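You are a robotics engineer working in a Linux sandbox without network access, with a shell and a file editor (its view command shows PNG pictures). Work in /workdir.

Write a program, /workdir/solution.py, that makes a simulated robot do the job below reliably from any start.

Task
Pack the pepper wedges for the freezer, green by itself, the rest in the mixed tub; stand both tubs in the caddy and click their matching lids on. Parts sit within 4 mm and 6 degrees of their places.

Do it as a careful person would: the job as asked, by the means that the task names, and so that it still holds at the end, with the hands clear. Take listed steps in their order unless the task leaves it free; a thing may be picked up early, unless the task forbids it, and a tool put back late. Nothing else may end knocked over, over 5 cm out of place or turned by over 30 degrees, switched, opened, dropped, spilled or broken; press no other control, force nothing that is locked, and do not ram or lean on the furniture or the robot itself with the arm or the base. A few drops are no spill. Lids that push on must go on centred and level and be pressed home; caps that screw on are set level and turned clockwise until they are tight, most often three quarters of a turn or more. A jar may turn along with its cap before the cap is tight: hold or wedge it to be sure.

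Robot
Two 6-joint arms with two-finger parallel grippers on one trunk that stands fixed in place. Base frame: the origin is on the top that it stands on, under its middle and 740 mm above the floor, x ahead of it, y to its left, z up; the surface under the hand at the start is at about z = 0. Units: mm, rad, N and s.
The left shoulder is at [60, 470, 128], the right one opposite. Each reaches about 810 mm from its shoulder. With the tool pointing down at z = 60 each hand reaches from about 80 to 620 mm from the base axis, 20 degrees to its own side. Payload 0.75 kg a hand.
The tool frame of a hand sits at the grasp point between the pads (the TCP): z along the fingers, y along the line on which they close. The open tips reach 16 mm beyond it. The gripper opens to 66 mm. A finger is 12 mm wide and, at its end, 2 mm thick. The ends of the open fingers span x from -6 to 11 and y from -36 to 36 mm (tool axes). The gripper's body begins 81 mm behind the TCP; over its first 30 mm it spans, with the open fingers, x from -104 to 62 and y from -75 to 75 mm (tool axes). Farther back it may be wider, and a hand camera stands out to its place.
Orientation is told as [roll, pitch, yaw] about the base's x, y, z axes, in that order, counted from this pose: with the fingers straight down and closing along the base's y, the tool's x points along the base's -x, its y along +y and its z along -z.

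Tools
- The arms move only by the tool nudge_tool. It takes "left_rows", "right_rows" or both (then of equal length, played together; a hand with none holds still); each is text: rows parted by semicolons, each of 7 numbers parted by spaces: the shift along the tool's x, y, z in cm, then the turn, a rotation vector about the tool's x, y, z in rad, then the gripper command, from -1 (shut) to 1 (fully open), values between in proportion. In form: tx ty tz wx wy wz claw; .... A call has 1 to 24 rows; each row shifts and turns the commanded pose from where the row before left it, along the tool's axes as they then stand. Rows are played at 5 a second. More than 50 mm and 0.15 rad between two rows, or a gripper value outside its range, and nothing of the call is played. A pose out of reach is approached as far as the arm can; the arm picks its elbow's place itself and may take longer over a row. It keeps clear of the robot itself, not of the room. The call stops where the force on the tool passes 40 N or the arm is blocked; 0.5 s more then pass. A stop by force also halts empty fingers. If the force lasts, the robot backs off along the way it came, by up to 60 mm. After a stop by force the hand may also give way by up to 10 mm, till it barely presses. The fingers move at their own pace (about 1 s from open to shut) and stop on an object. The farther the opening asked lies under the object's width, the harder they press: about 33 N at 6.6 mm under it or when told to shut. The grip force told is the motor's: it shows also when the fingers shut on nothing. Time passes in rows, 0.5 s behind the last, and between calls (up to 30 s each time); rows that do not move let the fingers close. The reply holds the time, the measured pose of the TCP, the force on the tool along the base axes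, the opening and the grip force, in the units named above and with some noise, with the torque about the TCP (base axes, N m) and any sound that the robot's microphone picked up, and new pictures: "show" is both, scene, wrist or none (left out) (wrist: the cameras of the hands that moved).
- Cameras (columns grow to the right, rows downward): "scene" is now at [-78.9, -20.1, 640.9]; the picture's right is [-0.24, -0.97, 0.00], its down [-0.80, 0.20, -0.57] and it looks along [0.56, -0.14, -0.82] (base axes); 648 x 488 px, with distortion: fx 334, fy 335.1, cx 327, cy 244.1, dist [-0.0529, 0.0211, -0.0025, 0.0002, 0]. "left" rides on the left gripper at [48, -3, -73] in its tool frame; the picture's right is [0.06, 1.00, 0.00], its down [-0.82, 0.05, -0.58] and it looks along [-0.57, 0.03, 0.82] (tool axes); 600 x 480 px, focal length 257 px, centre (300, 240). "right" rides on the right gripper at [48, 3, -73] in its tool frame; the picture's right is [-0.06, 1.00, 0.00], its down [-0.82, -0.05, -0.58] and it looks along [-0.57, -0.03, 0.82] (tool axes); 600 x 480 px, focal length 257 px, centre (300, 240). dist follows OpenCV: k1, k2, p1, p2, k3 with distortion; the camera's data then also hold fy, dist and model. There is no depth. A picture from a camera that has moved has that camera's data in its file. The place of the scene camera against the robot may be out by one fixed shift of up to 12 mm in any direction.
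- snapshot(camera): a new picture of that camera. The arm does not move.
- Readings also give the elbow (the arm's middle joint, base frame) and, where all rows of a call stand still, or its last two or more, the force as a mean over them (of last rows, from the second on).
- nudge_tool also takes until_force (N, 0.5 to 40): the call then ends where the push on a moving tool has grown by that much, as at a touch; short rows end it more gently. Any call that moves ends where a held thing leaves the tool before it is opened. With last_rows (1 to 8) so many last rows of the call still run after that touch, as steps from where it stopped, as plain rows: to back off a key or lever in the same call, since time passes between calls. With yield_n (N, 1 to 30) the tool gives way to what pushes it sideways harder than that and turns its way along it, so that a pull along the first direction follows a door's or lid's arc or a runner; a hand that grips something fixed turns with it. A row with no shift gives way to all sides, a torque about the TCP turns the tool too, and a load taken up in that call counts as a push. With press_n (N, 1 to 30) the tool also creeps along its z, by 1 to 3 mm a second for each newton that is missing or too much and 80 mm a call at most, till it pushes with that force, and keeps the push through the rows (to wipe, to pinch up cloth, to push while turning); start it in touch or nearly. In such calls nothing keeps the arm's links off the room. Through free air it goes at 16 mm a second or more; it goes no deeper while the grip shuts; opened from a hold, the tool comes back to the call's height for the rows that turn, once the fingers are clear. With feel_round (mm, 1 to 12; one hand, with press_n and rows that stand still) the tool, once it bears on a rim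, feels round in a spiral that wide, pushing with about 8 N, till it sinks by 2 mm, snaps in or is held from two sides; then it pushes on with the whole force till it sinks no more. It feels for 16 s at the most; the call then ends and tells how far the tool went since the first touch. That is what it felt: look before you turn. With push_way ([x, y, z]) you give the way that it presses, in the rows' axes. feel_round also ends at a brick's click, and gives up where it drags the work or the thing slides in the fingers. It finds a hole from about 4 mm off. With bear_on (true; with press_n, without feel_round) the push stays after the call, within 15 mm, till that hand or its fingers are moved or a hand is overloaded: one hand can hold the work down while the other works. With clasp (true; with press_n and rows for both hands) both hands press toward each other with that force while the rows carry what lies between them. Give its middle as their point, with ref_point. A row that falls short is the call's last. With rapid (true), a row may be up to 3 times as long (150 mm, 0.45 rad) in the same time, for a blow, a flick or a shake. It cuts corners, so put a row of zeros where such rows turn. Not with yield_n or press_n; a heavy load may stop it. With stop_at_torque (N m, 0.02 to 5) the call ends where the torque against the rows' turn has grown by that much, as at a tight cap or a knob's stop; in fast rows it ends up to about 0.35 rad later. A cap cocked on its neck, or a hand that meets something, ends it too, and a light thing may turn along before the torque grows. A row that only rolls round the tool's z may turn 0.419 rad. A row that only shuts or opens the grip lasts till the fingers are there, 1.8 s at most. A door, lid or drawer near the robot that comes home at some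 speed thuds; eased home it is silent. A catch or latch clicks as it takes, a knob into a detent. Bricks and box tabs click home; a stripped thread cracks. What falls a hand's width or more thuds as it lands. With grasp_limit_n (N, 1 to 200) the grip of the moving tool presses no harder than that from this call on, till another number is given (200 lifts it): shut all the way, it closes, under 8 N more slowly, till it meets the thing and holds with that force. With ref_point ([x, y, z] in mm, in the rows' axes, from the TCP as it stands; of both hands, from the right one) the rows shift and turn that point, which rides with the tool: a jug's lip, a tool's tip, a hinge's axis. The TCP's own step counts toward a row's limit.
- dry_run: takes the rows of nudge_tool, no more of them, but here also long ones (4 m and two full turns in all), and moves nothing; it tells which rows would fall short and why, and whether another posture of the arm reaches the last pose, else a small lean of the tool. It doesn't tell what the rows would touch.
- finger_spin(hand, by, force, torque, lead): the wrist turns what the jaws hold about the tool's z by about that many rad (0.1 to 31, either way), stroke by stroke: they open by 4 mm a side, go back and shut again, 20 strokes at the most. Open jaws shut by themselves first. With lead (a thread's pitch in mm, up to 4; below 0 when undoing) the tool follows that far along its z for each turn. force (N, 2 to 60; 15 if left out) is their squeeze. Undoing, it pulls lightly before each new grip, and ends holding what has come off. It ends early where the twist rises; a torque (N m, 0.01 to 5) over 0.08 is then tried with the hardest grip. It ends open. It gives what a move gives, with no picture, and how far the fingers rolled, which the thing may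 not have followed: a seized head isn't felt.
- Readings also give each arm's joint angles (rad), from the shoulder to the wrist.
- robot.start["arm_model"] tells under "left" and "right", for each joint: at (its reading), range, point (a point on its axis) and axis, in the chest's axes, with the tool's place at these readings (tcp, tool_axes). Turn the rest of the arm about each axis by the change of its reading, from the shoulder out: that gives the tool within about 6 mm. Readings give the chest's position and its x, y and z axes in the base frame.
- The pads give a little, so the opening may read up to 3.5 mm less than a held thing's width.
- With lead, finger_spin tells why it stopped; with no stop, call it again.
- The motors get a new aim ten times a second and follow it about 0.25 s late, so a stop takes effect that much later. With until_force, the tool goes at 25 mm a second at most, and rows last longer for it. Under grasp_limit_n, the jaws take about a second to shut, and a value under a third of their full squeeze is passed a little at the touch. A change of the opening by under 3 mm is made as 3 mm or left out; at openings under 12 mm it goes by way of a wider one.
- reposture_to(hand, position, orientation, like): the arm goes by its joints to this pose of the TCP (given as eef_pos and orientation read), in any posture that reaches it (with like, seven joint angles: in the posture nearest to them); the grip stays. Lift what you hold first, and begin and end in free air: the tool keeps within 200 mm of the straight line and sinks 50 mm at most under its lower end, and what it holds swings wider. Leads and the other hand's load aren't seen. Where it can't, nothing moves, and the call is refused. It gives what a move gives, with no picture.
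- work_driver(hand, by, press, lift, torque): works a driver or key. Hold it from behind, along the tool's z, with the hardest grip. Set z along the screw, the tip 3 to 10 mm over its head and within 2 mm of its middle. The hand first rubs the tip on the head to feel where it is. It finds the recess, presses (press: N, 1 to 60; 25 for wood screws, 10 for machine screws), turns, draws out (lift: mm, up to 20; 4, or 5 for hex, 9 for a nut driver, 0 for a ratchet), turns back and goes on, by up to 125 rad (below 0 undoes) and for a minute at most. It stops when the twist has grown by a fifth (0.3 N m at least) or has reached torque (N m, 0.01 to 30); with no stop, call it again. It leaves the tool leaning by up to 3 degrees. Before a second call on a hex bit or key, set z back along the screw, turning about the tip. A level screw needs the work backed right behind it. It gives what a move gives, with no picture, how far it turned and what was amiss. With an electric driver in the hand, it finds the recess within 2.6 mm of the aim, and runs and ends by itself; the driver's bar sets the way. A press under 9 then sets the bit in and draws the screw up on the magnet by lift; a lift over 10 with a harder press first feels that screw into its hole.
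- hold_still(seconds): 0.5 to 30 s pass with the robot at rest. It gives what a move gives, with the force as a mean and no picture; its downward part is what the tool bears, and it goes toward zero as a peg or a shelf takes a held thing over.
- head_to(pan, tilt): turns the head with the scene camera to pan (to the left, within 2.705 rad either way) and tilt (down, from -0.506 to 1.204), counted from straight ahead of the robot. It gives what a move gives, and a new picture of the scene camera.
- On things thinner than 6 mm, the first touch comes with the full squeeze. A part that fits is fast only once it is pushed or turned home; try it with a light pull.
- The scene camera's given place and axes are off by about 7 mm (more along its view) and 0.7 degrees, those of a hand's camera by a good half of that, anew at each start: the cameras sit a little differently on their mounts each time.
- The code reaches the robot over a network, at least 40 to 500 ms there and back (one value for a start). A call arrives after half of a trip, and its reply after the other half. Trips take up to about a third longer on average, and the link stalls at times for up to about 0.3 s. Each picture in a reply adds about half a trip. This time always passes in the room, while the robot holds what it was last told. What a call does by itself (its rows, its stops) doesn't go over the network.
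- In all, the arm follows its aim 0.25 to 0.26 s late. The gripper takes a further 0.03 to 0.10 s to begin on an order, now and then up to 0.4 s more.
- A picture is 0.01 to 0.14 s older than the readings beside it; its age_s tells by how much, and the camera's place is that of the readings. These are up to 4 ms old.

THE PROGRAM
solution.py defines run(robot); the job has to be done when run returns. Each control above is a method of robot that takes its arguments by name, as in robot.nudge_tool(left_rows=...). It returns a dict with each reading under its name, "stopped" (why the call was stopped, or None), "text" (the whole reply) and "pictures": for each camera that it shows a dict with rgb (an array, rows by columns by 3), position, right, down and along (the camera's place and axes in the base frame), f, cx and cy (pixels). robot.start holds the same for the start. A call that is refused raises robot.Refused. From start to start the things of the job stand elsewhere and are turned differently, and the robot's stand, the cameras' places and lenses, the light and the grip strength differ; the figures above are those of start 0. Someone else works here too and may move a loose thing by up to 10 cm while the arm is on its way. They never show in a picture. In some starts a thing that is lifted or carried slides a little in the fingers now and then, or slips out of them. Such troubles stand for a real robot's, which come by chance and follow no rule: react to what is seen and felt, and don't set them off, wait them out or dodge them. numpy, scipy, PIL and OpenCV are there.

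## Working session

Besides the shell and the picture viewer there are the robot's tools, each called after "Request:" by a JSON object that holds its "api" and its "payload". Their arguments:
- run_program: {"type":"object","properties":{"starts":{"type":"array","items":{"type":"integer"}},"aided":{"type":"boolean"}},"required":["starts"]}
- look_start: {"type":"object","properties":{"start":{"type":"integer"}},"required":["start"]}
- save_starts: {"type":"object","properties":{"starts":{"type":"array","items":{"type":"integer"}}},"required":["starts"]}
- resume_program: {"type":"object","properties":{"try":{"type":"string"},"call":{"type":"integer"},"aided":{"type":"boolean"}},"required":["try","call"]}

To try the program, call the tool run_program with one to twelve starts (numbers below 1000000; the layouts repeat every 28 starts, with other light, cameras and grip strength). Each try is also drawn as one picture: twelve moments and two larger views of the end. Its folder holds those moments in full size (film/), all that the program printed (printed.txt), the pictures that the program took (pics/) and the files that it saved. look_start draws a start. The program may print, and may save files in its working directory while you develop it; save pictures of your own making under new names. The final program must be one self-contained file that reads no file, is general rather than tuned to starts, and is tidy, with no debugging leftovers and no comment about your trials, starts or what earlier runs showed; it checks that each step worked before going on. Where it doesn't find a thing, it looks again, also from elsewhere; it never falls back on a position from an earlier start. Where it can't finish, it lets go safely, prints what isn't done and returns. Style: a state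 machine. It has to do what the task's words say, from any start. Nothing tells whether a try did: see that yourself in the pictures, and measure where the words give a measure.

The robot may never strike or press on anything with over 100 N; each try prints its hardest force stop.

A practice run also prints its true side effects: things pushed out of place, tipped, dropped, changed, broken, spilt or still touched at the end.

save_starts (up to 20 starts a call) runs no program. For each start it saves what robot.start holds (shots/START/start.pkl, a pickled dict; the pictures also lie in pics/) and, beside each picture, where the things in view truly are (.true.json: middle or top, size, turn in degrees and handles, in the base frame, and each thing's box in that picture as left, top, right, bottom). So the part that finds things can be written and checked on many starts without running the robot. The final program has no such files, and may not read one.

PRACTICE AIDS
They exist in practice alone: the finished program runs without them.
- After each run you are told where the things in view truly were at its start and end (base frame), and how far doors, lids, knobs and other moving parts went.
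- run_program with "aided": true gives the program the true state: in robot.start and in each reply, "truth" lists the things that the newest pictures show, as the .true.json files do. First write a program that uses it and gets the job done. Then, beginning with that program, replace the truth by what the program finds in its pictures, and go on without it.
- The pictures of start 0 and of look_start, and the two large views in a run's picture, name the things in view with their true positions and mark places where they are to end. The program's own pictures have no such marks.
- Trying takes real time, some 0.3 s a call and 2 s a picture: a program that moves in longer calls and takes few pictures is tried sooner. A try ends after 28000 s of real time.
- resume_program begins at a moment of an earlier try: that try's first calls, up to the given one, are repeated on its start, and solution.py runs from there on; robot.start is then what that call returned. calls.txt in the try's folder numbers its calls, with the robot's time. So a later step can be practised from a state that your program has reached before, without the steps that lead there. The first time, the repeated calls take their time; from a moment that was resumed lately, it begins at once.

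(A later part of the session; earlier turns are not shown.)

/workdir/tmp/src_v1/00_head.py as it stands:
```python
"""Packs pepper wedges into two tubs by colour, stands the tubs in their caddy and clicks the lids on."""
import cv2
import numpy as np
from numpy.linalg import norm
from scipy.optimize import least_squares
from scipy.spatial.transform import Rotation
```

```bash
cd /workdir && ls src dev && wc -l src/*.py && cat build.sh && cat src/00_head.py src/10_view.py
```

```text
dev:
an1.py
base.py
base2.py
collect.py
data.py
feat.py
geo_caddy.py
geo_fing.py
geo_lid.py
geo_tub.py
geo_wedge.py
hook.py
kin.py
lag.py
layouts.py
lib.py
moves.py
plot.py
prof.py
sheet.py
t.py
t2.py
t_scene.py
t_survey.py
x1.py

src:
00_head.py
10_view.py
20_arm.py
30_things.py
40_wedges.py
50_table.py
60_grasps.py
70_job.py
    9 src/00_head.py
  255 src/10_view.py
  305 src/20_arm.py
  310 src/30_things.py
   81 src/40_wedges.py
  121 src/50_table.py
  105 src/60_grasps.py
  561 src/70_job.py
 1747 total
#!/bin/bash
# build.sh [extra files]: solution.py = src parts (+ extras)
cd /workdir; cat src/[0-9]*.py "$@" > solution.py; python3 -m py_compile solution.py
"""Packs pepper wedges into two tubs by colour, stands the tubs in their caddy and clicks the lids on."""
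import copy

import cv2
import numpy as np
from numpy.linalg import norm
from scipy.optimize import least_squares
from scipy.spatial.transform import Rotation

# ----------------------------------------------------------------------------- geometry

UP = np.array([0.0, 0.0, 1.0])


def vec(*parts):
    return np.hstack(parts).astype(float)


def unit(v):
    return v / np.maximum(norm(v, axis=-1, keepdims=True), 1e-9)


def turn(rotvec):
    return cv2.Rodrigues(np.asarray(rotvec, float))[0]


def turn_of(matrix):
    return Rotation.from_matrix(matrix).as_rotvec()


def about_z(angle):
    return turn([0, 0, angle])


def heading(angle):
    return np.array([np.cos(angle), np.sin(angle), 0.0])


def bearing(v):
    return np.arctan2(v[1], v[0])


def wrap(angle, period=2 * np.pi):
    return (angle + period / 2) % period - period / 2


def apart(a, b):
    """Level distance between places."""
    return norm(np.asarray(a)[..., :2] - np.asarray(b)[..., :2], axis=-1)


def swing(a, b):
    """The shortest rotation that takes direction a to direction b."""
    axis = np.cross(unit(a), unit(b))
    return turn(unit(axis) * np.arctan2(norm(axis), unit(a) @ unit(b)))


class Pose:
    """A place p and axes R (as columns)."""

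    def __init__(self, p, R=None):
        self.p = np.array(p, float)
        self.R = np.eye(3) if R is None else np.array(R, float)

    def __mul__(self, other):
        return Pose(self.p + self.R @ other.p, self.R @ other.R)

    def inv(self):
        return Pose(-self.R.T @ self.p, self.R.T)

    def of(self, points):
        return np.asarray(points, float) @ self.R.T + self.p

    def shifted(self, by):
        return Pose(self.p + by, self.R)

    def spun(self, angle):
        """Turned about its own z."""
        return Pose(self.p, self.R @ about_z(angle))

    def upright(self, height):
        """Set upright about the point at this height on its z."""
        return Pose(self.of(height * UP) - height * UP, about_z(self.yaw))

    @property
    def yaw(self):
        return bearing(self.R[:, 0])

    @property
    def lean(self):
        return np.arccos(np.clip(abs(self.R[2, 2]), 0, 1))


def standing(xy, z=0.0, yaw=0.0):
    return Pose([xy[0], xy[1], z], about_z(yaw))


# ----------------------------------------------------------------------------- pictures

LIGHT, WARM, TINT = 0, 1, 2


class View:
    """A picture with its camera. Its channels are the logarithms of brightness, of warmth (wood
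    against white things) and of tint (red against green), so that shadows do not change a colour."""

    def __init__(self, picture, camera=None):
        axes = np.array([picture["right"], picture["down"], picture["along"]], float).T
        self.camera = camera or Pose(picture["position"], turn(turn_of(axes)))
        self.focal = vec(picture["f"], picture.get("fy", picture["f"]))
        self.centre = vec(picture["cx"], picture["cy"]) - 0.5
        self.dist = np.array(picture.get("dist", np.zeros(5)), float)
        self.rgb = cv2.GaussianBlur(np.asarray(picture["rgb"], np.float32), (0, 0), 0.7)
        r, g, b = np.moveaxis(np.log(self.rgb + 6), -1, 0)
        self.channels = np.dstack([(r + g + b) / 3, r - b, r - 1.7 * g + 0.7 * b])
        self.clear = np.ones(self.rgb.shape[:2], np.float32)
        self.read = self.tool = None    # of a hand's camera: the hand's pose as read, and corrected
        self.doubt = 4, 0.01            # how far the camera's height and tilt may be out

    def project(self, points):
        c = (np.asarray(points, float) - self.camera.p) @ self.camera.R
        x, y = np.moveaxis(np.clip(c[..., :2] / np.maximum(c[..., 2:], 1.0), -2.2, 2.2), -1, 0)
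        k1, k2, p1, p2, k3 = self.dist
        r2 = np.minimum(x * x + y * y, 2.5)
        gain = 1 + r2 * (k1 + r2 * (k2 + r2 * k3))
        u = x * gain + 2 * p1 * x * y + p2 * (r2 + 2 * x * x)
        v = y * gain + 2 * p2 * x * y + p1 * (r2 + 2 * y * y)
        return np.stack([u, v], -1) * self.focal + self.centre

    def rays(self, pixels):
        flat = (np.asarray(pixels, float).reshape(-1, 1, 2) - self.centre) / self.focal
        xy = cv2.undistortPoints(flat, np.eye(3), self.dist)[:, 0]
        return (np.c_[xy, np.ones(len(xy))] @ self.camera.R.T).reshape(np.shape(pixels)[:-1] + (3,))

    def onto(self, pixels, z):
        """Where the pixels' rays meet the level plane at height z."""
        rays = self.rays(pixels)
        return self.camera.p + rays * (z - self.camera.p[2]) / np.minimum(rays[..., 2:], -1e-3)

    @staticmethod
    def sample(image, pixels):
        grid = np.asarray(pixels, np.float32).reshape(-1, np.shape(pixels)[-2], 2)
        got = cv2.remap(image, grid, None, cv2.INTER_LINEAR, borderMode=cv2.BORDER_REPLICATE)
        return got.reshape(np.shape(pixels)[:-1] + image.shape[2:])

    def cover(self, points, margin=0):
        """A mask of the pixels within the outline of the points."""
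        mask = np.zeros(self.clear.shape, np.uint8)
        hull = cv2.convexHull(np.round(self.project(points) * 4).astype(np.int32))
        cv2.fillConvexPoly(mask, hull, 1, shift=2)
        return cv2.dilate(mask, np.ones((2 * margin + 1,) * 2, np.uint8)) > 0

    def hide(self, points, margin=0):
        self.clear[self.cover(points, margin)] = 0

    def shows(self, pixels):
        """Which pixels lie in the picture and are not hidden."""
        size = np.array(self.clear.shape[::-1])
        inside = ((pixels > 1) & (pixels < size - 2)).all(-1)
        return inside & (self.sample(self.clear, pixels) > 0.99)


# ----------------------------------------------------------------------------- fitting outlines

def marks(at, along, out, channel, contrast, stripe=False):
    """Rows that tell where a thing shows an edge: its point, direction and outward side, and by
    about how much a channel rises outward. A stripe stands out from at - out to at + out."""
    rows = np.zeros((len(at), 12))
    rows[:, :3], rows[:, 3:6], rows[:, 6:9] = at, along, out
    rows[:, 9:] = channel, contrast, stripe
    return rows


def circle(count):
    angle = (np.arange(count) + 0.5) * 2 * np.pi / count
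    radial = np.c_[np.cos(angle), np.sin(angle), np.zeros(count)]
    return radial, np.cross(UP, radial)


def responses(view, pose, rows, reach):
    """How well each mark matches the picture at each half-pixel shift across it."""
    at, out = pose.of(rows[:, :3]), rows[:, 6:9] @ pose.R.T
    pixels = view.project(at)
    along = unit(view.project(at + 0.5 * rows[:, 3:6] @ pose.R.T) - pixels)
    across = np.c_[along[:, 1], -along[:, 0]]
    width = ((view.project(at + out) - pixels) * across).sum(1)
    across *= np.where(width < 0, -1, 1)[:, None]
    shifts = np.arange(-reach, reach + 0.01, 0.5)
    index = np.arange(len(rows)), slice(None), rows[:, 9].astype(int)

    def level(offset):
        line = pixels[:, None] + (shifts + offset[:, None])[..., None] * across[:, None]
        return sum(view.sample(view.channels, line + k * along[:, None])[index] for k in (-1.5, 0, 1.5)) / 3

    stripe = rows[:, 11] > 0
    edge = np.where(stripe, np.maximum(np.abs(width), 1.0), 0)
    rise = level(edge + 1.1) - level(edge - 1.1)
    if stripe.any():
        fall = level(-edge - 1.1) - level(-edge + 1.1)
        both = -(rise + fall) / 2 / rows[:, 10:11]
        weaker = np.minimum(-rise / rows[:, 10:11], -fall / rows[:, 10:11])
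        match = np.where(stripe[:, None], (both + weaker) / 2, rise / rows[:, 10:11])
    else:
        match = rise / rows[:, 10:11]
    room = (edge + 3)[:, None] * across
    shown = view.shows(pixels - room) & view.shows(pixels + room)
    return pixels, across, shifts, match, shown


def find_edges(view, pose, rows, reach):
    """The picture's nearest good edge for each mark: its pixel, its normal and a weight."""
    pixels, across, shifts, match, shown = responses(view, pose, rows, reach)
    peak = np.zeros_like(match, bool)
    peak[:, 1:-1] = (match[:, 1:-1] >= match[:, :-2]) & (match[:, 1:-1] > match[:, 2:])
    merit = np.where(peak, np.tanh(0.7 * match) * (1 - 0.4 * (shifts / reach) ** 2), -1)
    best = np.clip(merit.argmax(1), 1, len(shifts) - 2)
    i = np.arange(len(rows))
    a, b, c = match[i, best - 1], match[i, best], match[i, best + 1]
    shift = shifts[best] + 0.5 * np.clip((c - a) / np.maximum(4 * b - 2 * a - 2 * c, 1e-6), -0.5, 0.5)
    weight = np.where(shown & peak[i, best] & (b > 0.3), np.minimum(b, 1), 0)
    return pixels + shift[:, None] * across, across, weight, shown


class Fit:
    """A thing's pose as found in a picture, the share of its marks in view, the share of those that
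    matched, and the standard errors of its place and of its turn."""

    def __init__(self, pose, shown, matched, errors):
        self.pose, self.shown, self.matched, self.errors = pose, shown, matched, errors

    @property
    def merit(self):
        return self.matched * np.sqrt(self.shown)


def fit_outline(view, shape, guess, slack, reaches=(8, 6, 4, 3, 2, 2)):
    """Moves a shape from the guess till its marks lie on the picture's edges. slack holds how far the
    guess may be out along x, y, z (mm) and about them (rad). shape(eye) gives the marks seen from eye."""
    state, slack = np.zeros(6), np.maximum(np.array(slack, float), 1e-5)

    def posed(s):
        return Pose(guess.p + s[:3], turn(s[3:]) @ guess.R)

    steps = np.diag([0.1, 0.1, 0.1, 1e-3, 1e-3, 1e-3])
    for reach in reaches:
        rows = shape(posed(state).inv().of(view.camera.p))
        if reach > 5 and (rows[:, 9] != LIGHT).sum() > len(rows) / 6:
            rows = rows[rows[:, 9] != LIGHT]        # from afar, shading misleads
        edges, across, weight, shown = find_edges(view, posed(state), rows, reach)

        def misses(s):
            return ((view.project(posed(s).of(rows[:, :3])) - edges) * across).sum(1)

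        miss = misses(state)
        slope = np.array([(misses(state + step) - miss) / step.max() for step in steps]).T
        change = np.zeros(6)
        for scale in (0.5, 0.35, 0.25, 0.25):
            trust = weight / (1 + ((miss + slope @ change) / (scale * reach)) ** 2) ** 2
            normal = slope.T @ (slope * trust[:, None]) + np.diag(slack ** -2.0)
            change = -np.linalg.solve(normal, slope.T @ (trust * miss) + state / slack ** 2)
        state = state + change
    matched = (weight * (np.abs(miss + slope @ change) < 1.0)).sum() / max(shown.sum(), 1)
    return Fit(posed(state), shown.mean(), matched, np.sqrt(np.diag(np.linalg.inv(normal))))
```

```bash
cd /workdir && cat src/20_arm.py
```

```text
# ----------------------------------------------------------------------------- arms

DOWN = np.diag([-1.0, 1.0, -1.0])
TIP = 16.0          # from the TCP to the fingertips
PAD = 3.0           # the pads' middle along the tool's x
FULL_OPENING = 66.0
WRIST = 200.0       # from the TCP back to the wrist
SPAN = 585.0        # from the shoulder to the wrist, with the elbow still a little bent
NEAREST = 140.0     # from the base joint's axis to the wrist
MOST_LEAN = 0.85
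INWARD_LIMIT = 1.31     # how far the base joint turns toward the trunk
# By how much friction makes each joint trail and its load makes it sag: rad, and rad for each mm of reach.
DEAD_BAND, DEAD_BAND_RISE = vec(3.5, 8.0, 8.5, 3.5, 5.0, 4.5) / 1e3, vec(0, 28, 0, 0, 0, 0) / 1e6
SAG_RISE = vec(0, -45, 0, 0, 0, 0) / 1e6


class Setback(Exception):
    """A step did not work."""


def hand_axes(yaw, lean=(0, 0, 0)):
    """Fingers down and leaned by a rotation vector; then turned till the hand's camera looks along yaw."""
    return about_z(yaw) @ turn(lean) @ DOWN


def yaw_and_lean(axes):
    lean = swing(-UP, axes[:, 2])
    yaw = bearing((lean.T @ axes @ DOWN)[:, 0])
    return yaw, about_z(-yaw) @ turn_of(lean)


def finger_edges(opening, side):
    """A finger's two tip corners, and the ways from them along its outer and inner edge."""
    y = side * (opening / 2 + 0.2)
    return vec(8.2, y, TIP), vec(-2.1, y, TIP), vec(0.19, side * 0.47, -1), vec(-0.345, side * 0.09, -1)


def finger_marks(opening):
    rows, end, flank = [], np.linspace(0.2, 0.8, 6)[:, None], np.linspace(3, 22, 10)[:, None]
    for side in (-1, 1):
        a, b, outer, inner = finger_edges(opening, side)
        rows += [marks(a + (b - a) * end, b - a, [0, -side, 0], LIGHT, 0.6),
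                 marks(a + outer * flank, outer, [1, 0, 0.5], LIGHT, 0.6),
                 marks(b + inner * flank, inner, [0, -side, 0], LIGHT, 0.6)]
    return np.vstack(rows)


class Link:
    """The robot and its latest readings."""

    def __init__(self, robot):
        self.robot, self.now, self.clicked = robot, robot.start, False

    def call(self, name, **arguments):
        reply = getattr(self.robot, name)(**arguments)
        if "left_eef_pos" in reply:
            self.now = reply
        self.clicked |= any(word in str(reply.get("heard")) for word in ("snap", "click"))
        return reply


class Arm:
    """One arm with its gripper and camera. Its poses are corrected for the tilt and the height by
    which the readings are seen to be out, and its moves lead each joint by that joint's dead band."""

    def __init__(self, link, side):
        self.link, self.side = link, side
        start, self.used = link.now, [0, 1, 3, 4, 5, 6]
        model, chest = start["arm_model"][side], vec(start["chest position"])
        self.zero = vec(model["at"])[self.used]
        self.points = np.array(model["point"])[self.used] + chest
        self.axes = unit(np.array(model["axis"])[self.used])
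        self.rest = Pose(model["tcp"] + chest, turn(turn_of(np.array(model["tool_axes"]).T)))
        self.shoulder = self.points[1]
        self.slack, self.claw, self.sightings = np.zeros(6), 1.0, []
        self.given_mount = self.read_pose.inv() * View(start["pictures"][side]).camera
        self.mount, self.mount_merit = self.given_mount, 0.0
        self.calibrate(start["pictures"][side])

    def reading(self, name):
        return self.link.now[f"{self.side}_{name}"]

    @property
    def read_pose(self):
        return Pose(self.reading("eef_pos"), Rotation.from_euler("xyz", self.reading("orientation")).as_matrix() @ DOWN)

    @property
    def pose(self):
        return self.corrected(self.read_pose)

    @property
    def opening(self):
        return self.reading("gripper_width")

    def corrected(self, pose, way=1):
        """The true pose for one that is read; with way -1 the other way round."""
        if not self.sightings:
            return pose
        table = np.array(self.sightings)
        weights = table[:, 2] / (apart(table, pose.p) ** 2 + 80 ** 2) ** 2
        *tilt, rise = way * weights @ table[:, 3:] / weights.sum()
        return Pose(pose.p + rise * UP, turn(about_z(self.outward(pose.p)) @ tilt) @ pose.R)

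    def forward(self, joints):
        """The tool's pose at these joint angles, and its Jacobian."""
        chain, axes, points = Pose([0, 0, 0]), [], []
        for axis, point, angle in zip(self.axes, self.points, joints - self.zero):
            axes.append(chain.R @ axis)
            points.append(chain.of(point))
            spin = turn(axis * angle)
            chain = chain * Pose(point - spin @ point, spin)
        pose = chain * self.rest
        return pose, np.vstack([np.cross(axes, pose.p - np.array(points)).T, np.array(axes).T])

    def inverse(self, goal, joints):
        for _ in range(30):
            pose, jacobian = self.forward(joints)
            miss = vec(goal.p - pose.p, turn_of(goal.R @ pose.R.T))
            if np.abs(miss).max() < 1e-4:
                break
            step = np.linalg.lstsq(jacobian, miss, rcond=None)[0]
            joints = joints + step / max(1, np.abs(step).max() / 0.2)
        return joints

    def joints(self):
        return self.inverse(self.read_pose, vec(self.reading("joint angles"))[self.used])

    def outward(self, p):
        return bearing(p - self.shoulder)

    def twist(self, pose):
        """About how far the last joint is from the middle of its range."""
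        return wrap(yaw_and_lean(pose.R)[0] - self.outward(pose.p - WRIST * pose.R[:, 2]))

    def overtwisted(self, pose):
        """Close to the arm's own base the hand has less room to turn."""
        return abs(self.twist(pose)) > (1.7 if apart(pose.of([0, 0, -WRIST]), self.shoulder) < 240 else 2.8)

    def excess(self, pose, margin=0.0):
        """The level shift by which the wrist lies outside the room that it can get to, less a margin."""
        wrist = self.corrected(pose, -1).of([0, 0, -WRIST]) - self.shoulder
        inward = -np.sign(self.shoulder[1])
        fence = heading(inward * (INWARD_LIMIT + np.pi / 2))
        allowed = (wrist - max(wrist @ fence + margin / 3, 0) * fence) * [1, 1, 0]
        farthest = np.sqrt(max((SPAN - margin) ** 2 - wrist[2] ** 2, 0))
        return wrist * [1, 1, 0] - unit(allowed) * np.clip(norm(allowed), NEAREST, farthest)

    def within_reach(self, pose, margin=20.0):
        """The pose, leaned about its TCP as far as the arm needs to get there."""
        for _ in range(12):
            excess = self.excess(pose, margin)
            if norm(excess) < 0.05 or pose.lean > 0.9:
                break
            pose = Pose(pose.p, swing(pose.R[:, 2], WRIST * pose.R[:, 2] + excess) @ pose.R)
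        return pose

    def strain(self, pose):
        """A cost for how awkward a pose is for the arm."""
        return 0.12 * self.twist(pose) ** 2 + 50 * self.overtwisted(pose) + (norm(self.excess(pose, 20)) / 9) ** 2

    def detour(self, pose):
        """A cost for turning the hand from where it is to a pose."""
        return min(abs(self.twist(pose) - self.twist(self.pose)) + norm(yaw_and_lean(pose.R)[1] - yaw_and_lean(self.pose.R)[1]), 0.3) / 0.5

    def between(self, begin, end, shares):
        """Poses at these shares of a straight line, the last joint keeping within its range."""
        (yaw, lean), (last_yaw, last_lean) = yaw_and_lean(begin.R), yaw_and_lean(end.R)
        untwist = self.twist(end) - self.twist(begin)
        sweep = wrap(last_yaw - yaw - untwist) + untwist
        return [Pose(begin.p + (end.p - begin.p) * s, hand_axes(yaw + sweep * s, lean + (last_lean - lean) * s)) for s in shares]

    def line(self, begin, end, pace):
        """One pose for each row from begin to end, setting off and arriving gently."""
        angle = 2 * norm(turn_of(begin.R.T @ self.between(begin, end, [0.5])[0].R))
        count = int(np.ceil(max(norm(end.p - begin.p) / pace, angle / 0.12, 1)))
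        shares = np.r_[0.3, np.arange(1, count), count - 0.3, count] / count if count > 1 else [1.0]
        return [self.within_reach(pose, -2) for pose in self.between(begin, end, shares)]

    def play(self, rows, **options):
        for first in range(0, len(rows), 24):
            text = "; ".join(" ".join(f"{v:.4f}" for v in vec(row, self.claw)) for row in rows[first:first + 24])
            reply = self.link.call("nudge_tool", **{f"{self.side}_rows": text}, **options)
            if reply["stopped"]:
                break
        return reply

    def lag(self, pose, slack):
        """By how much the joints trail their command at a pose. slack, from -1 to 1, is each one's place in its dead band."""
        reach = apart(pose.of([0, 0, -WRIST / 2]), self.shoulder)
        return slack * (DEAD_BAND + DEAD_BAND_RISE * reach) + SAG_RISE * reach

    def follow(self, goals, pace=40.0):
        """One pass along straight lines through the goals, at pace mm a row."""
        if goals[-1].lean > MOST_LEAN or self.within_reach(goals[-1], -2).lean > MOST_LEAN:
            raise Setback(f"a place is out of the {self.side} hand's reach")
        joints, slack, rows, path = self.joints(), self.slack, [], [self.pose]
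        for goal in goals:
            if goal is goals[-1] or norm(goal.p - path[-1].p) > 4 or norm(goal.R - path[-1].R) > 0.1:
                path += self.line(path[-1], goal, pace)
        told = self.forward(joints + self.lag(path[0], slack))[0]
        for pose in path[1:]:
            ahead = self.inverse(self.corrected(pose, -1), joints)
            slack = slack + np.minimum(np.abs(ahead - joints) / 0.003, 1) * (np.sign(ahead - joints) - slack)
            joints, step = ahead, told.inv() * self.forward(ahead + self.lag(pose, slack))[0]
            told, spin = told * step, turn_of(step.R)
            parts = int(np.ceil(max(norm(step.p) / 49, norm(spin) / 0.148, 1e-6)))
            rows += [vec(turn(-spin * k / parts) @ step.p / 10, spin) / parts for k in range(parts)]
        reply = self.play(rows + [np.zeros(6)] * (2 if len(rows) < 3 else 1))
        if reply["stopped"]:
            self.slack = np.zeros(6)
            raise Setback(f"the {self.side} hand {reply['stopped']}")
        self.slack = np.clip(slack + (joints - self.joints()) / (self.lag(path[-1], 1) - self.lag(path[-1], 0)), -1, 1)

    def miss(self, goal):
        """How far the tool is from a goal, a degree counting as 1.5 mm and the way along the fingers as a third."""
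        return max(norm(goal.inv().of(self.pose.p) * [1, 1, 1 / 3]), 86 * norm(turn_of(self.pose.R @ goal.R.T)))

    def settle(self, goal, within, pace=20.0):
        """Moves till the tool is this close to a goal. It does not turn back for having come a little too far."""
        for _ in range(5):
            beyond = np.clip(goal.inv().of(self.pose.p)[2], 0, 3 * within - 1)
            if self.miss(goal) > within:
                self.follow([goal * Pose([0, 0, beyond])], pace)
        if self.miss(goal) > within + 6:
            raise Setback(f"the {self.side} hand does not get to its place")

    def lower(self, goal):
        """Comes down on a goal in steps, so that no joint has to turn back, centring as it goes."""
        for height in (14, 9, 5, 2, 0, 0, 0):
            if height < 2 or self.pose.p[2] > goal.p[2] + height + 2:
                self.follow([goal.shifted(height * UP)], 8)
            if self.pose.p[2] < goal.p[2] + 3 and apart(self.pose.p, goal.p) < 0.8:
                break

    def land(self, goal):
        """Goes the last stretch along the fingers, stopping short first so as not to overshoot."""
        self.follow([goal * Pose([0, 0, -4])], 12)
        if norm(self.pose.p - goal.p) > 2:
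            self.follow([goal], 8)
        if goal.inv().of(self.pose.p)[2] < -6:
            raise Setback(f"the {self.side} hand has come down on something")

    def relax(self):
        """Takes the push off what the hand bears on."""
        self.press(1, 1)
        self.slack = np.zeros(6)

    def rise(self, by, pace=20.0):
        self.follow([self.pose.shifted(by * UP)], pace)

    def spread(self, opening):
        """Sets the opening that the fingers take during the next move."""
        self.claw = 2 * min(opening, FULL_OPENING) / FULL_OPENING - 1

    def grip(self, opening, limit=None):
        self.spread(opening)
        self.play([np.zeros(6)] * 2, **({"grasp_limit_n": limit} if limit else {}))
        return self.opening

    def press(self, force, seconds):
        """Creeps straight down till it pushes with this force."""
        self.play([np.zeros(6)] * int(5 * seconds), press_n=force, push_way=[float(v) for v in -self.pose.R[2]])

    def calibrate(self, picture):
        """Finds from the fingers in a picture how the camera truly sits on the hand."""
        if self.mount_merit > 0.9:
            return
        view, rows = View(picture, self.given_mount), finger_marks(self.opening)
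        for x, y in ((0, 0), (-5, -4), (-5, 4), (5, -4), (5, 4), (0, 7), (0, -7)):
            fit = fit_outline(view, lambda eye: rows, Pose([x, y, 0]), [4, 4, 4, 0.005, 0.005, 0.005], (12, 8, 5, 3, 2))
            if fit.merit > max(self.mount_merit, 0.6):
                self.mount, self.mount_merit = fit.pose.inv() * self.given_mount, fit.merit

    def look(self):
        """A picture of the hand's camera with the fingers masked."""
        picture = self.link.call("snapshot", camera=self.side)["pictures"][self.side]
        if self.opening > 30:
            self.calibrate(picture)
        view = View(picture)
        view.read = view.camera * self.given_mount.inv()
        self.place(view)
        known = any(apart(sighting, view.read.p) < 130 for sighting in self.sightings)
        view.doubt = (4, 0.02) if known else (8, 0.04)
        for side in (-1, 1):
            a, b, outer, inner = finger_edges(self.opening, side)
            view.hide(view.tool.of([a, b, a + 60 * outer, b + 60 * inner, b + 90 * inner, a + 60 * outer - [80, 0, 0]]), 4)
        return view

    def place(self, view):
        view.tool = self.corrected(view.read)
        view.camera = view.tool * self.mount

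    def level(self, view, fit):
        """Learns from a thing that stands on the top how the readings are out here.
        Corrects the view by that, and gives the thing's pose in it."""
        from_tool = view.tool.inv() * fit.pose
        seen = view.read * from_tool
        upright = swing(seen.R[:, 2], UP)
        rise = -(view.read.p + upright @ (seen.p - view.read.p))[2]
        if abs(rise) < 14 and norm(turn_of(upright)) < 0.16:
            trust = 1 / (fit.errors[3:5] @ fit.errors[3:5] + 0.005 ** 2)
            self.sightings.append(vec(view.read.p[:2], trust, about_z(-self.outward(view.read.p)) @ turn_of(upright), rise))
            self.place(view)
        return view.tool * from_tool
```

```bash
cd /workdir && cat src/30_things.py
```

```text
# ----------------------------------------------------------------------------- searching pictures

GREEN, MIXED = COLOURS = "green", "mixed"
TABLE = np.array([[10.0, -660.0], [700.0, 440.0]])      # the part of the top that is searched


def vividness(channels):
    """How far a colour is from those of wood and of white things."""
    return np.hypot(np.maximum(channels[..., WARM] - 0.85, 0), channels[..., TINT])


def greenness(channels):
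    return -channels[..., TINT] - 0.7 * channels[..., WARM]


def widened(mask):
    return cv2.dilate(mask.astype(np.uint8), np.ones((3, 3))) > 0


class Plan:
    """A picture laid out on a level plane, to be searched with patterns."""

    def __init__(self, view, z, bounds=TABLE, step=3.0):
        self.step = step
        x, y = np.meshgrid(*[np.arange(low, high, step) for low, high in np.transpose(bounds)], indexing="ij")
        self.points = np.dstack([x, y, np.full_like(x, z)])
        pixels = view.project(self.points)
        self.channels = view.sample(view.channels, pixels)
        ahead = (self.points - view.camera.p) @ view.camera.R[:, 2] > 20
        self.known = view.shows(pixels) & ahead & (view.sample(view.rgb, pixels).max(-1) > 24)

    def best_places(self, feature, pattern, radius, yaws=(0,), count=3):
        """The poses at which a pattern, given as weights over x and y, answers most to a feature."""
        offsets = np.arange(-(radius // self.step), radius // self.step + 1) * self.step
        x, y = np.meshgrid(offsets, offsets, indexing="ij")
        feature = np.where(self.known, feature, 0).astype(np.float32)
        answers = []
        for yaw in yaws:
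            weights = pattern(x * np.cos(yaw) + y * np.sin(yaw), y * np.cos(yaw) - x * np.sin(yaw)).astype(np.float32)
            answers.append(cv2.filter2D(feature, -1, weights / np.abs(weights).sum(), borderType=cv2.BORDER_CONSTANT))
        score, which, places = np.max(answers, 0), np.argmax(answers, 0), []
        for _ in range(count):
            cell = np.unravel_index(score.argmax(), score.shape)
            if score[cell] > 0:
                places.append(standing(self.points[cell], 0, yaws[which[cell]]))
            score[apart(self.points, self.points[cell]) < 0.6 * radius] = 0
        return places

    @property
    def whiteness(self):
        warmth = self.channels[..., WARM]
        return np.where((warmth > -0.15) & (vividness(self.channels) < 0.5), np.clip((0.45 - warmth) / 0.2, -1, 1), -0.5)


def best_fit(view, shape, guesses, least, askew=False):
    """The best of the fits that begin at the guesses, if it is good enough."""
    height, tilt = (20, 0.3) if askew else view.doubt
    reaches = (5, 4, 3, 2, 2) if view.tool is None else (14, 10, 8, 6, 4, 3, 2, 2)
    fits = [fit_outline(view, shape, guess, [20, 20, height, tilt, tilt, 0.1], reaches) for guess in guesses]
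    return max([fit for fit in fits if fit.merit > least and fit.pose.lean < 0.15 + 2 * tilt], key=lambda fit: fit.merit, default=None)


# ----------------------------------------------------------------------------- board, caddy, tubs, lids, leaflets

WELL_OFFSET, WELL_FLOOR, RING_INSIDE, RING_OUTSIDE, RING_HEIGHT = 57.0, 4.0, 47.3, 50.7, 22.0
TUB_FOOT, TUB_RIM, TUB_HEIGHT, BAND_HEIGHT = 42.5, 49.0, 54.0, 42.5
LID_RADIUS, LID_SKIRT, LID_HEIGHT, HANDLE_LENGTH, HANDLE_WIDTH = 53.0, 10.0, 26.0, 44.0, 13.0
LID_SEAT = 48.0         # from a tub's bottom to that of its lid, clicked on
LEAFLET_WIDTH, LEAFLET_HEIGHT, LEAFLET_SLOPE = 420.0, 265.0, 0.51
FARTHEST_SHIFT = 220.0  # how far from its last place a thing is looked for


class Thing:
    """A thing that is found by its outline. Each kind has shape(eye) for its marks, guesses(view, z) for
    where it might be, and the least merit of a true fit. Its drums (x, radius, top) enclose what stands
    up from it, and middle is the height at which its outline pins it down best."""
    name, least, drums, middle = "", 0.5, (), 0.0

    def __init__(self):
        self.pose, self.z = None, 0.0       # where it was last seen, and the height at which it stands
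        self.base, self.riders = None, []   # what it has been put in or on, and what has been put on it
        self.askew = False                  # whether it may lie at any height and tilt, as after a fall

    def exposed(self, view):
        return view

    def refit(self, view):
        """Its fit near where it was last seen."""
        return self.pose and best_fit(self.exposed(view), self.shape, [self.pose], self.least, self.askew)

    def find(self, view):
        """Its fit wherever it may have got to."""
        view, heights = self.exposed(view), (0, RING_HEIGHT, TUB_HEIGHT) if self.askew else [self.z]
        guesses = [guess.shifted(z * UP) for z in heights for guess in self.guesses(view, z)]
        if self.pose:
            guesses = [self.pose] + [guess for guess in guesses if apart(guess.p, self.pose.p) < FARTHEST_SHIFT]
        return best_fit(view, self.shape, guesses, self.least, self.askew)

    def note(self, view, fit):
        """Takes its place from a fit, trusting its known height more than the fit's."""
        place = view.onto(view.project(fit.pose.of(self.middle * UP)), self.z + self.middle)
        self.move_to(fit.pose if self.askew else standing(place, self.z, fit.pose.yaw))

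    def move_to(self, pose):
        """Its riders go along. Each kind looks the same after half a turn, so the nearer way round is taken."""
        if self.pose:
            pose = pose.spun(np.pi * (pose.R[:, 0] @ self.pose.R[:, 0] < 0))
            for rider in self.riders:
                rider.move_to(standing((pose * self.pose.inv()).of(rider.pose.p), rider.pose.p[2], rider.pose.yaw))
        self.pose = pose

    def put(self, pose, base=None):
        """Notes that it now stands at a pose, on its base if it has got there."""
        if self.base:
            self.base.riders.remove(self)
        if base:
            base.riders.append(self)
        self.pose, self.z, self.base, self.askew = pose, pose.p[2], base, False

    def lose(self, pose):
        """Notes that it is only known to be somewhere near a pose."""
        self.put(standing(pose.p))
        self.askew = True

    @property
    def hull(self):
        """Points round it, in its own axes."""
        return np.vstack([circle(16)[0] * radius + [x, 0, z] for x, radius, top in self.drums for z in (0, top)])


class Slab(Thing):
    """A white plate with rounded corners."""
    size, corner, height = (0.0, 0.0), 0.0, 0.0

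    def __init__(self):
        super().__init__()
        points, normals = [], []
        bends = np.array([heading(angle) for angle in np.linspace(0, np.pi / 2, int(self.corner / 3))[1:-1]])
        for quarter in range(4):
            (a, b), spin = np.roll(self.size, quarter) / 2 - self.corner, about_z(quarter * np.pi / 2).T
            side = [[a + self.corner, y, 0] for y in np.linspace(-b, b, int(b / 2.2))]
            points += [side @ spin, (vec(a, b, 0) + self.corner * bends) @ spin]
            normals += [np.tile(spin[0], (len(side), 1)), bends @ spin]
        self.points, self.normals = np.vstack(points), np.vstack(normals)

    def shape(self, eye):
        averted = ((eye - self.points) * self.normals).sum(1) < 0
        return marks(self.points + self.height * averted[:, None] * UP, np.cross(UP, self.normals), self.normals, WARM, 0.2)

    def guesses(self, view, z):
        def pattern(x, y):
            out = np.maximum(np.abs(x) - self.size[0] / 2, np.abs(y) - self.size[1] / 2)
            return np.where(out < 0, np.where(out > -15, 1, 0.15), -1.0 * (out < 15))

        plan = Plan(view, z + 6, step=5)
        return plan.best_places(plan.whiteness, pattern, 160, np.arange(0, np.pi, 0.1), 4)

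    def exposed(self, view):
        """The view less what lies on the slab."""
        view = copy.copy(view)
        view.clear = np.where(widened(vividness(view.channels) > 0.45), 0, view.clear)
        for rider in self.riders:
            view.hide(rider.pose.of(rider.hull))
        return view

    def holds(self, points, margin=0.0):
        return (np.abs(self.pose.inv().of(points)[..., :2]) < np.divide(self.size, 2) + margin).all(-1)


class Board(Slab):
    name, size, corner, height = "board", (240.0, 160.0), 12.0, 10.0


class Caddy(Slab):
    name, size, corner, height, least = "caddy", (226.0, 112.0), 29.0, WELL_FLOOR, 0.3
    drums = [(x, RING_OUTSIDE + 1, RING_HEIGHT) for x in (-WELL_OFFSET, WELL_OFFSET)]

    def shape(self, eye):
        plate, (radial, tangent) = super().shape(eye), circle(48)
        past_rings = eye + (plate[:, :3] - eye) * (1 - RING_HEIGHT / eye[2])
        rows = [plate[apart(np.abs(past_rings), [WELL_OFFSET, 0]) > RING_OUTSIDE + 3]]
        for side in (-1, 1):
            top = vec(side * WELL_OFFSET, 0, RING_HEIGHT)
            far = (unit(eye - top - RING_INSIDE * radial) * radial).sum(1) < -0.3
            rows += [marks(top + RING_OUTSIDE * radial, tangent, radial, LIGHT, -0.12),
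                     marks(top + RING_INSIDE * radial, tangent, radial, LIGHT, 0.12),
                     marks(top + RING_INSIDE * radial + (WELL_FLOOR - RING_HEIGHT) * UP, tangent, radial, LIGHT, -0.1)[far]]
        return np.vstack(rows)

    @property
    def wells(self):
        return self.pose.of([[x, 0, WELL_FLOOR] for x in (-WELL_OFFSET, WELL_OFFSET)])

    def well(self, colour):
        """The floor of the well for a tub: the one that is still free, or else the left one for the green tub."""
        if self.riders:
            return max(self.wells, key=lambda well: apart(well, self.riders[0].pose.p))
        return (max if colour == GREEN else min)(self.wells, key=lambda well: well[1] + 0.2 * well[0])


def tub_radius(z):
    return TUB_FOOT + (TUB_RIM - TUB_FOOT) * z / TUB_HEIGHT


class Tub(Thing):
    """A clear tub. Off the bare wood it shows only by its coloured band."""
    least, drums, middle = 0.33, [(0, TUB_RIM + 1, TUB_HEIGHT)], BAND_HEIGHT

    def __init__(self, colour):
        super().__init__()
        self.name, self.colour, self.tint = f"{colour} tub", colour, -1 if colour == GREEN else 1

    def shape(self, eye):
        radial, tangent = circle(72)
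        rise = radial * (TUB_RIM - TUB_FOOT) / TUB_HEIGHT + UP
        middle = radial * tub_radius(BAND_HEIGHT) + BAND_HEIGHT * UP
        band = marks(middle, tangent, 3.5 * rise, TINT, 0.08 * self.tint, True)
        facing = (unit(eye - middle) * unit(np.cross(tangent, rise))).sum(1)
        return band if self.z or self.askew else np.vstack([
            band[np.abs(facing) > 0.06],
            marks(radial * TUB_RIM + TUB_HEIGHT * UP, tangent, radial, WARM, 0.06)[facing < -0.1],
            marks(radial * TUB_FOOT, tangent, radial, WARM, 0.06)[facing > 0.1],
            marks(radial * 40 + 2 * UP, tangent, radial, WARM, 0.06)[facing < -0.15]])

    def guesses(self, view, z):
        def pattern(x, y):
            off = (np.hypot(x, y) - tub_radius(BAND_HEIGHT)) / 4
            return (1 - off ** 2) * np.exp(-off ** 2 / 2)

        plan = Plan(view, z + BAND_HEIGHT)
        plan.known &= ~widened(vividness(plan.channels) > 0.7)
        tint = plan.channels[..., TINT] - np.median(plan.channels[..., TINT][plan.known])
        return plan.best_places(np.clip(tint * self.tint, -0.15, 0.15), pattern, 63, count=4)

    def contents(self, view):
        """The places, on a 3 mm grid, where its floor is covered with pepper."""
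        plan = Plan(view, self.pose.p[2] + 10, self.pose.p[:2] + [[-40], [40]])
        return plan.points[plan.known & (vividness(plan.channels) > 0.6) & (apart(plan.points, self.pose.p) < TUB_FOOT - 2)]


class Lid(Thing):
    drums, middle = [(0, LID_RADIUS + 1, LID_SKIRT), (0, HANDLE_LENGTH / 2, LID_HEIGHT)], LID_SKIRT / 2

    def __init__(self, colour):
        super().__init__()
        self.name, self.colour = f"{colour} tub's lid", colour

    def shape(self, eye):
        radial, tangent = circle(72)
        averted = ((eye - radial * LID_RADIUS) * radial).sum(1) < 0
        channel, contrast = (TINT, 0.3) if self.colour == GREEN else (WARM, -0.3)
        return marks(radial * LID_RADIUS + LID_SKIRT * averted[:, None] * UP, tangent, radial, channel, contrast)

    def coloured(self, channels):
        return (vividness(channels) > 0.4) & ((greenness(channels) > 0.1) == (self.colour == GREEN))

    def guesses(self, view, z):
        def pattern(x, y):
            return np.where(np.hypot(x, y) < LID_RADIUS, 1, -1.0 * (np.hypot(x, y) < LID_RADIUS + 15))

        plan = Plan(view, z + LID_SKIRT * 0.7)
        return plan.best_places(self.coloured(plan.channels), pattern, 70, count=2)

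    def fills_place(self, view):
        """Whether its colour shows all over where its top should be."""
        pixels = view.project(self.pose.of(38 * circle(24)[0] + LID_SKIRT * UP))
        return (self.coloured(view.sample(view.channels, pixels)) | ~view.shows(pixels)).mean() > 0.7

    def align(self, view):
        """Turns its pose till x runs along the handle, going by the shading along the handle's edges."""
        along = np.linspace(-0.42, 0.42, 12)[:, None] * [HANDLE_LENGTH, 0, 0]
        poses, scores = [self.pose.spun(yaw) for yaw in np.radians(np.arange(0, 180, 3))], []
        for pose in poses:
            near = np.sign(pose.inv().of(view.camera.p)[1])
            rows = np.vstack([marks(along + [0, side * HANDLE_WIDTH / 2, z], [1, 0, 0], [0, side, 0], LIGHT, 0.1)
                              for side, z in ((-1, LID_HEIGHT), (1, LID_HEIGHT), (near, LID_SKIRT))])
            match = np.tanh(responses(view, pose, rows, 3)[3] / 2).reshape(3, len(along), -1)
            scores.append(np.abs(match.mean(1)).max(1).sum())
        self.pose = poses[np.argmax(np.convolve(np.tile(scores, 3), [1, 2, 3, 2, 1], "same")[len(poses):-len(poses)])]


LEAFLET_RISE = vec(LEAFLET_SLOPE, 0, 1)
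LEAFLET_FACE = np.array([LEAFLET_RISE * z * LEAFLET_HEIGHT + [0, y * LEAFLET_WIDTH, 0]
                         for z in np.linspace(0.04, 1, 10) for y in np.linspace(-0.5, 0.5, 15)])


def leaflet_shape(eye):
    """A leaflet's origin is the middle of its foot, and it leans back along its x."""
    across = np.linspace(-0.48, 0.48, 40)[:, None] * [0, LEAFLET_WIDTH, 0]
    rows = [marks(across, [0, 1, 0], [-1, 0, 0], WARM, 0.15),
            marks(across[::2] + LEAFLET_HEIGHT * LEAFLET_RISE, [0, 1, 0], LEAFLET_RISE, LIGHT, -0.15)]
    for side in (-1, 1):
        edge = np.linspace(100, 255, 14)[:, None] * LEAFLET_RISE + [0, side * LEAFLET_WIDTH / 2, 0]
        rows.append(marks(edge, LEAFLET_RISE, [0, side, 0], LIGHT, -0.15))
    return np.vstack(rows)


def find_leaflets(view):
    def pattern(x, y):
        beside = np.abs(y) - LEAFLET_WIDTH / 2
        return np.where((x > 0) & (beside < 0), 1.0 * (x < 25), -1.0 * ((np.abs(x) < 25) & (beside < 25)))

    plan, found = Plan(view, 0, [[330, -700], [720, 900]], 5), []
    for guess in plan.best_places(plan.whiteness, pattern, 240, np.arange(-0.6, 0.61, 0.05), 5):
        fit = best_fit(view, leaflet_shape, [guess * Pose([0, y, 0]) for y in (-60, -40, -20, 0, 20, 40, 60)], 0.45)
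        if fit and all(apart(fit.pose.p, other.p) > 300 for other in found):
            found.append(fit.pose)
    return found
```

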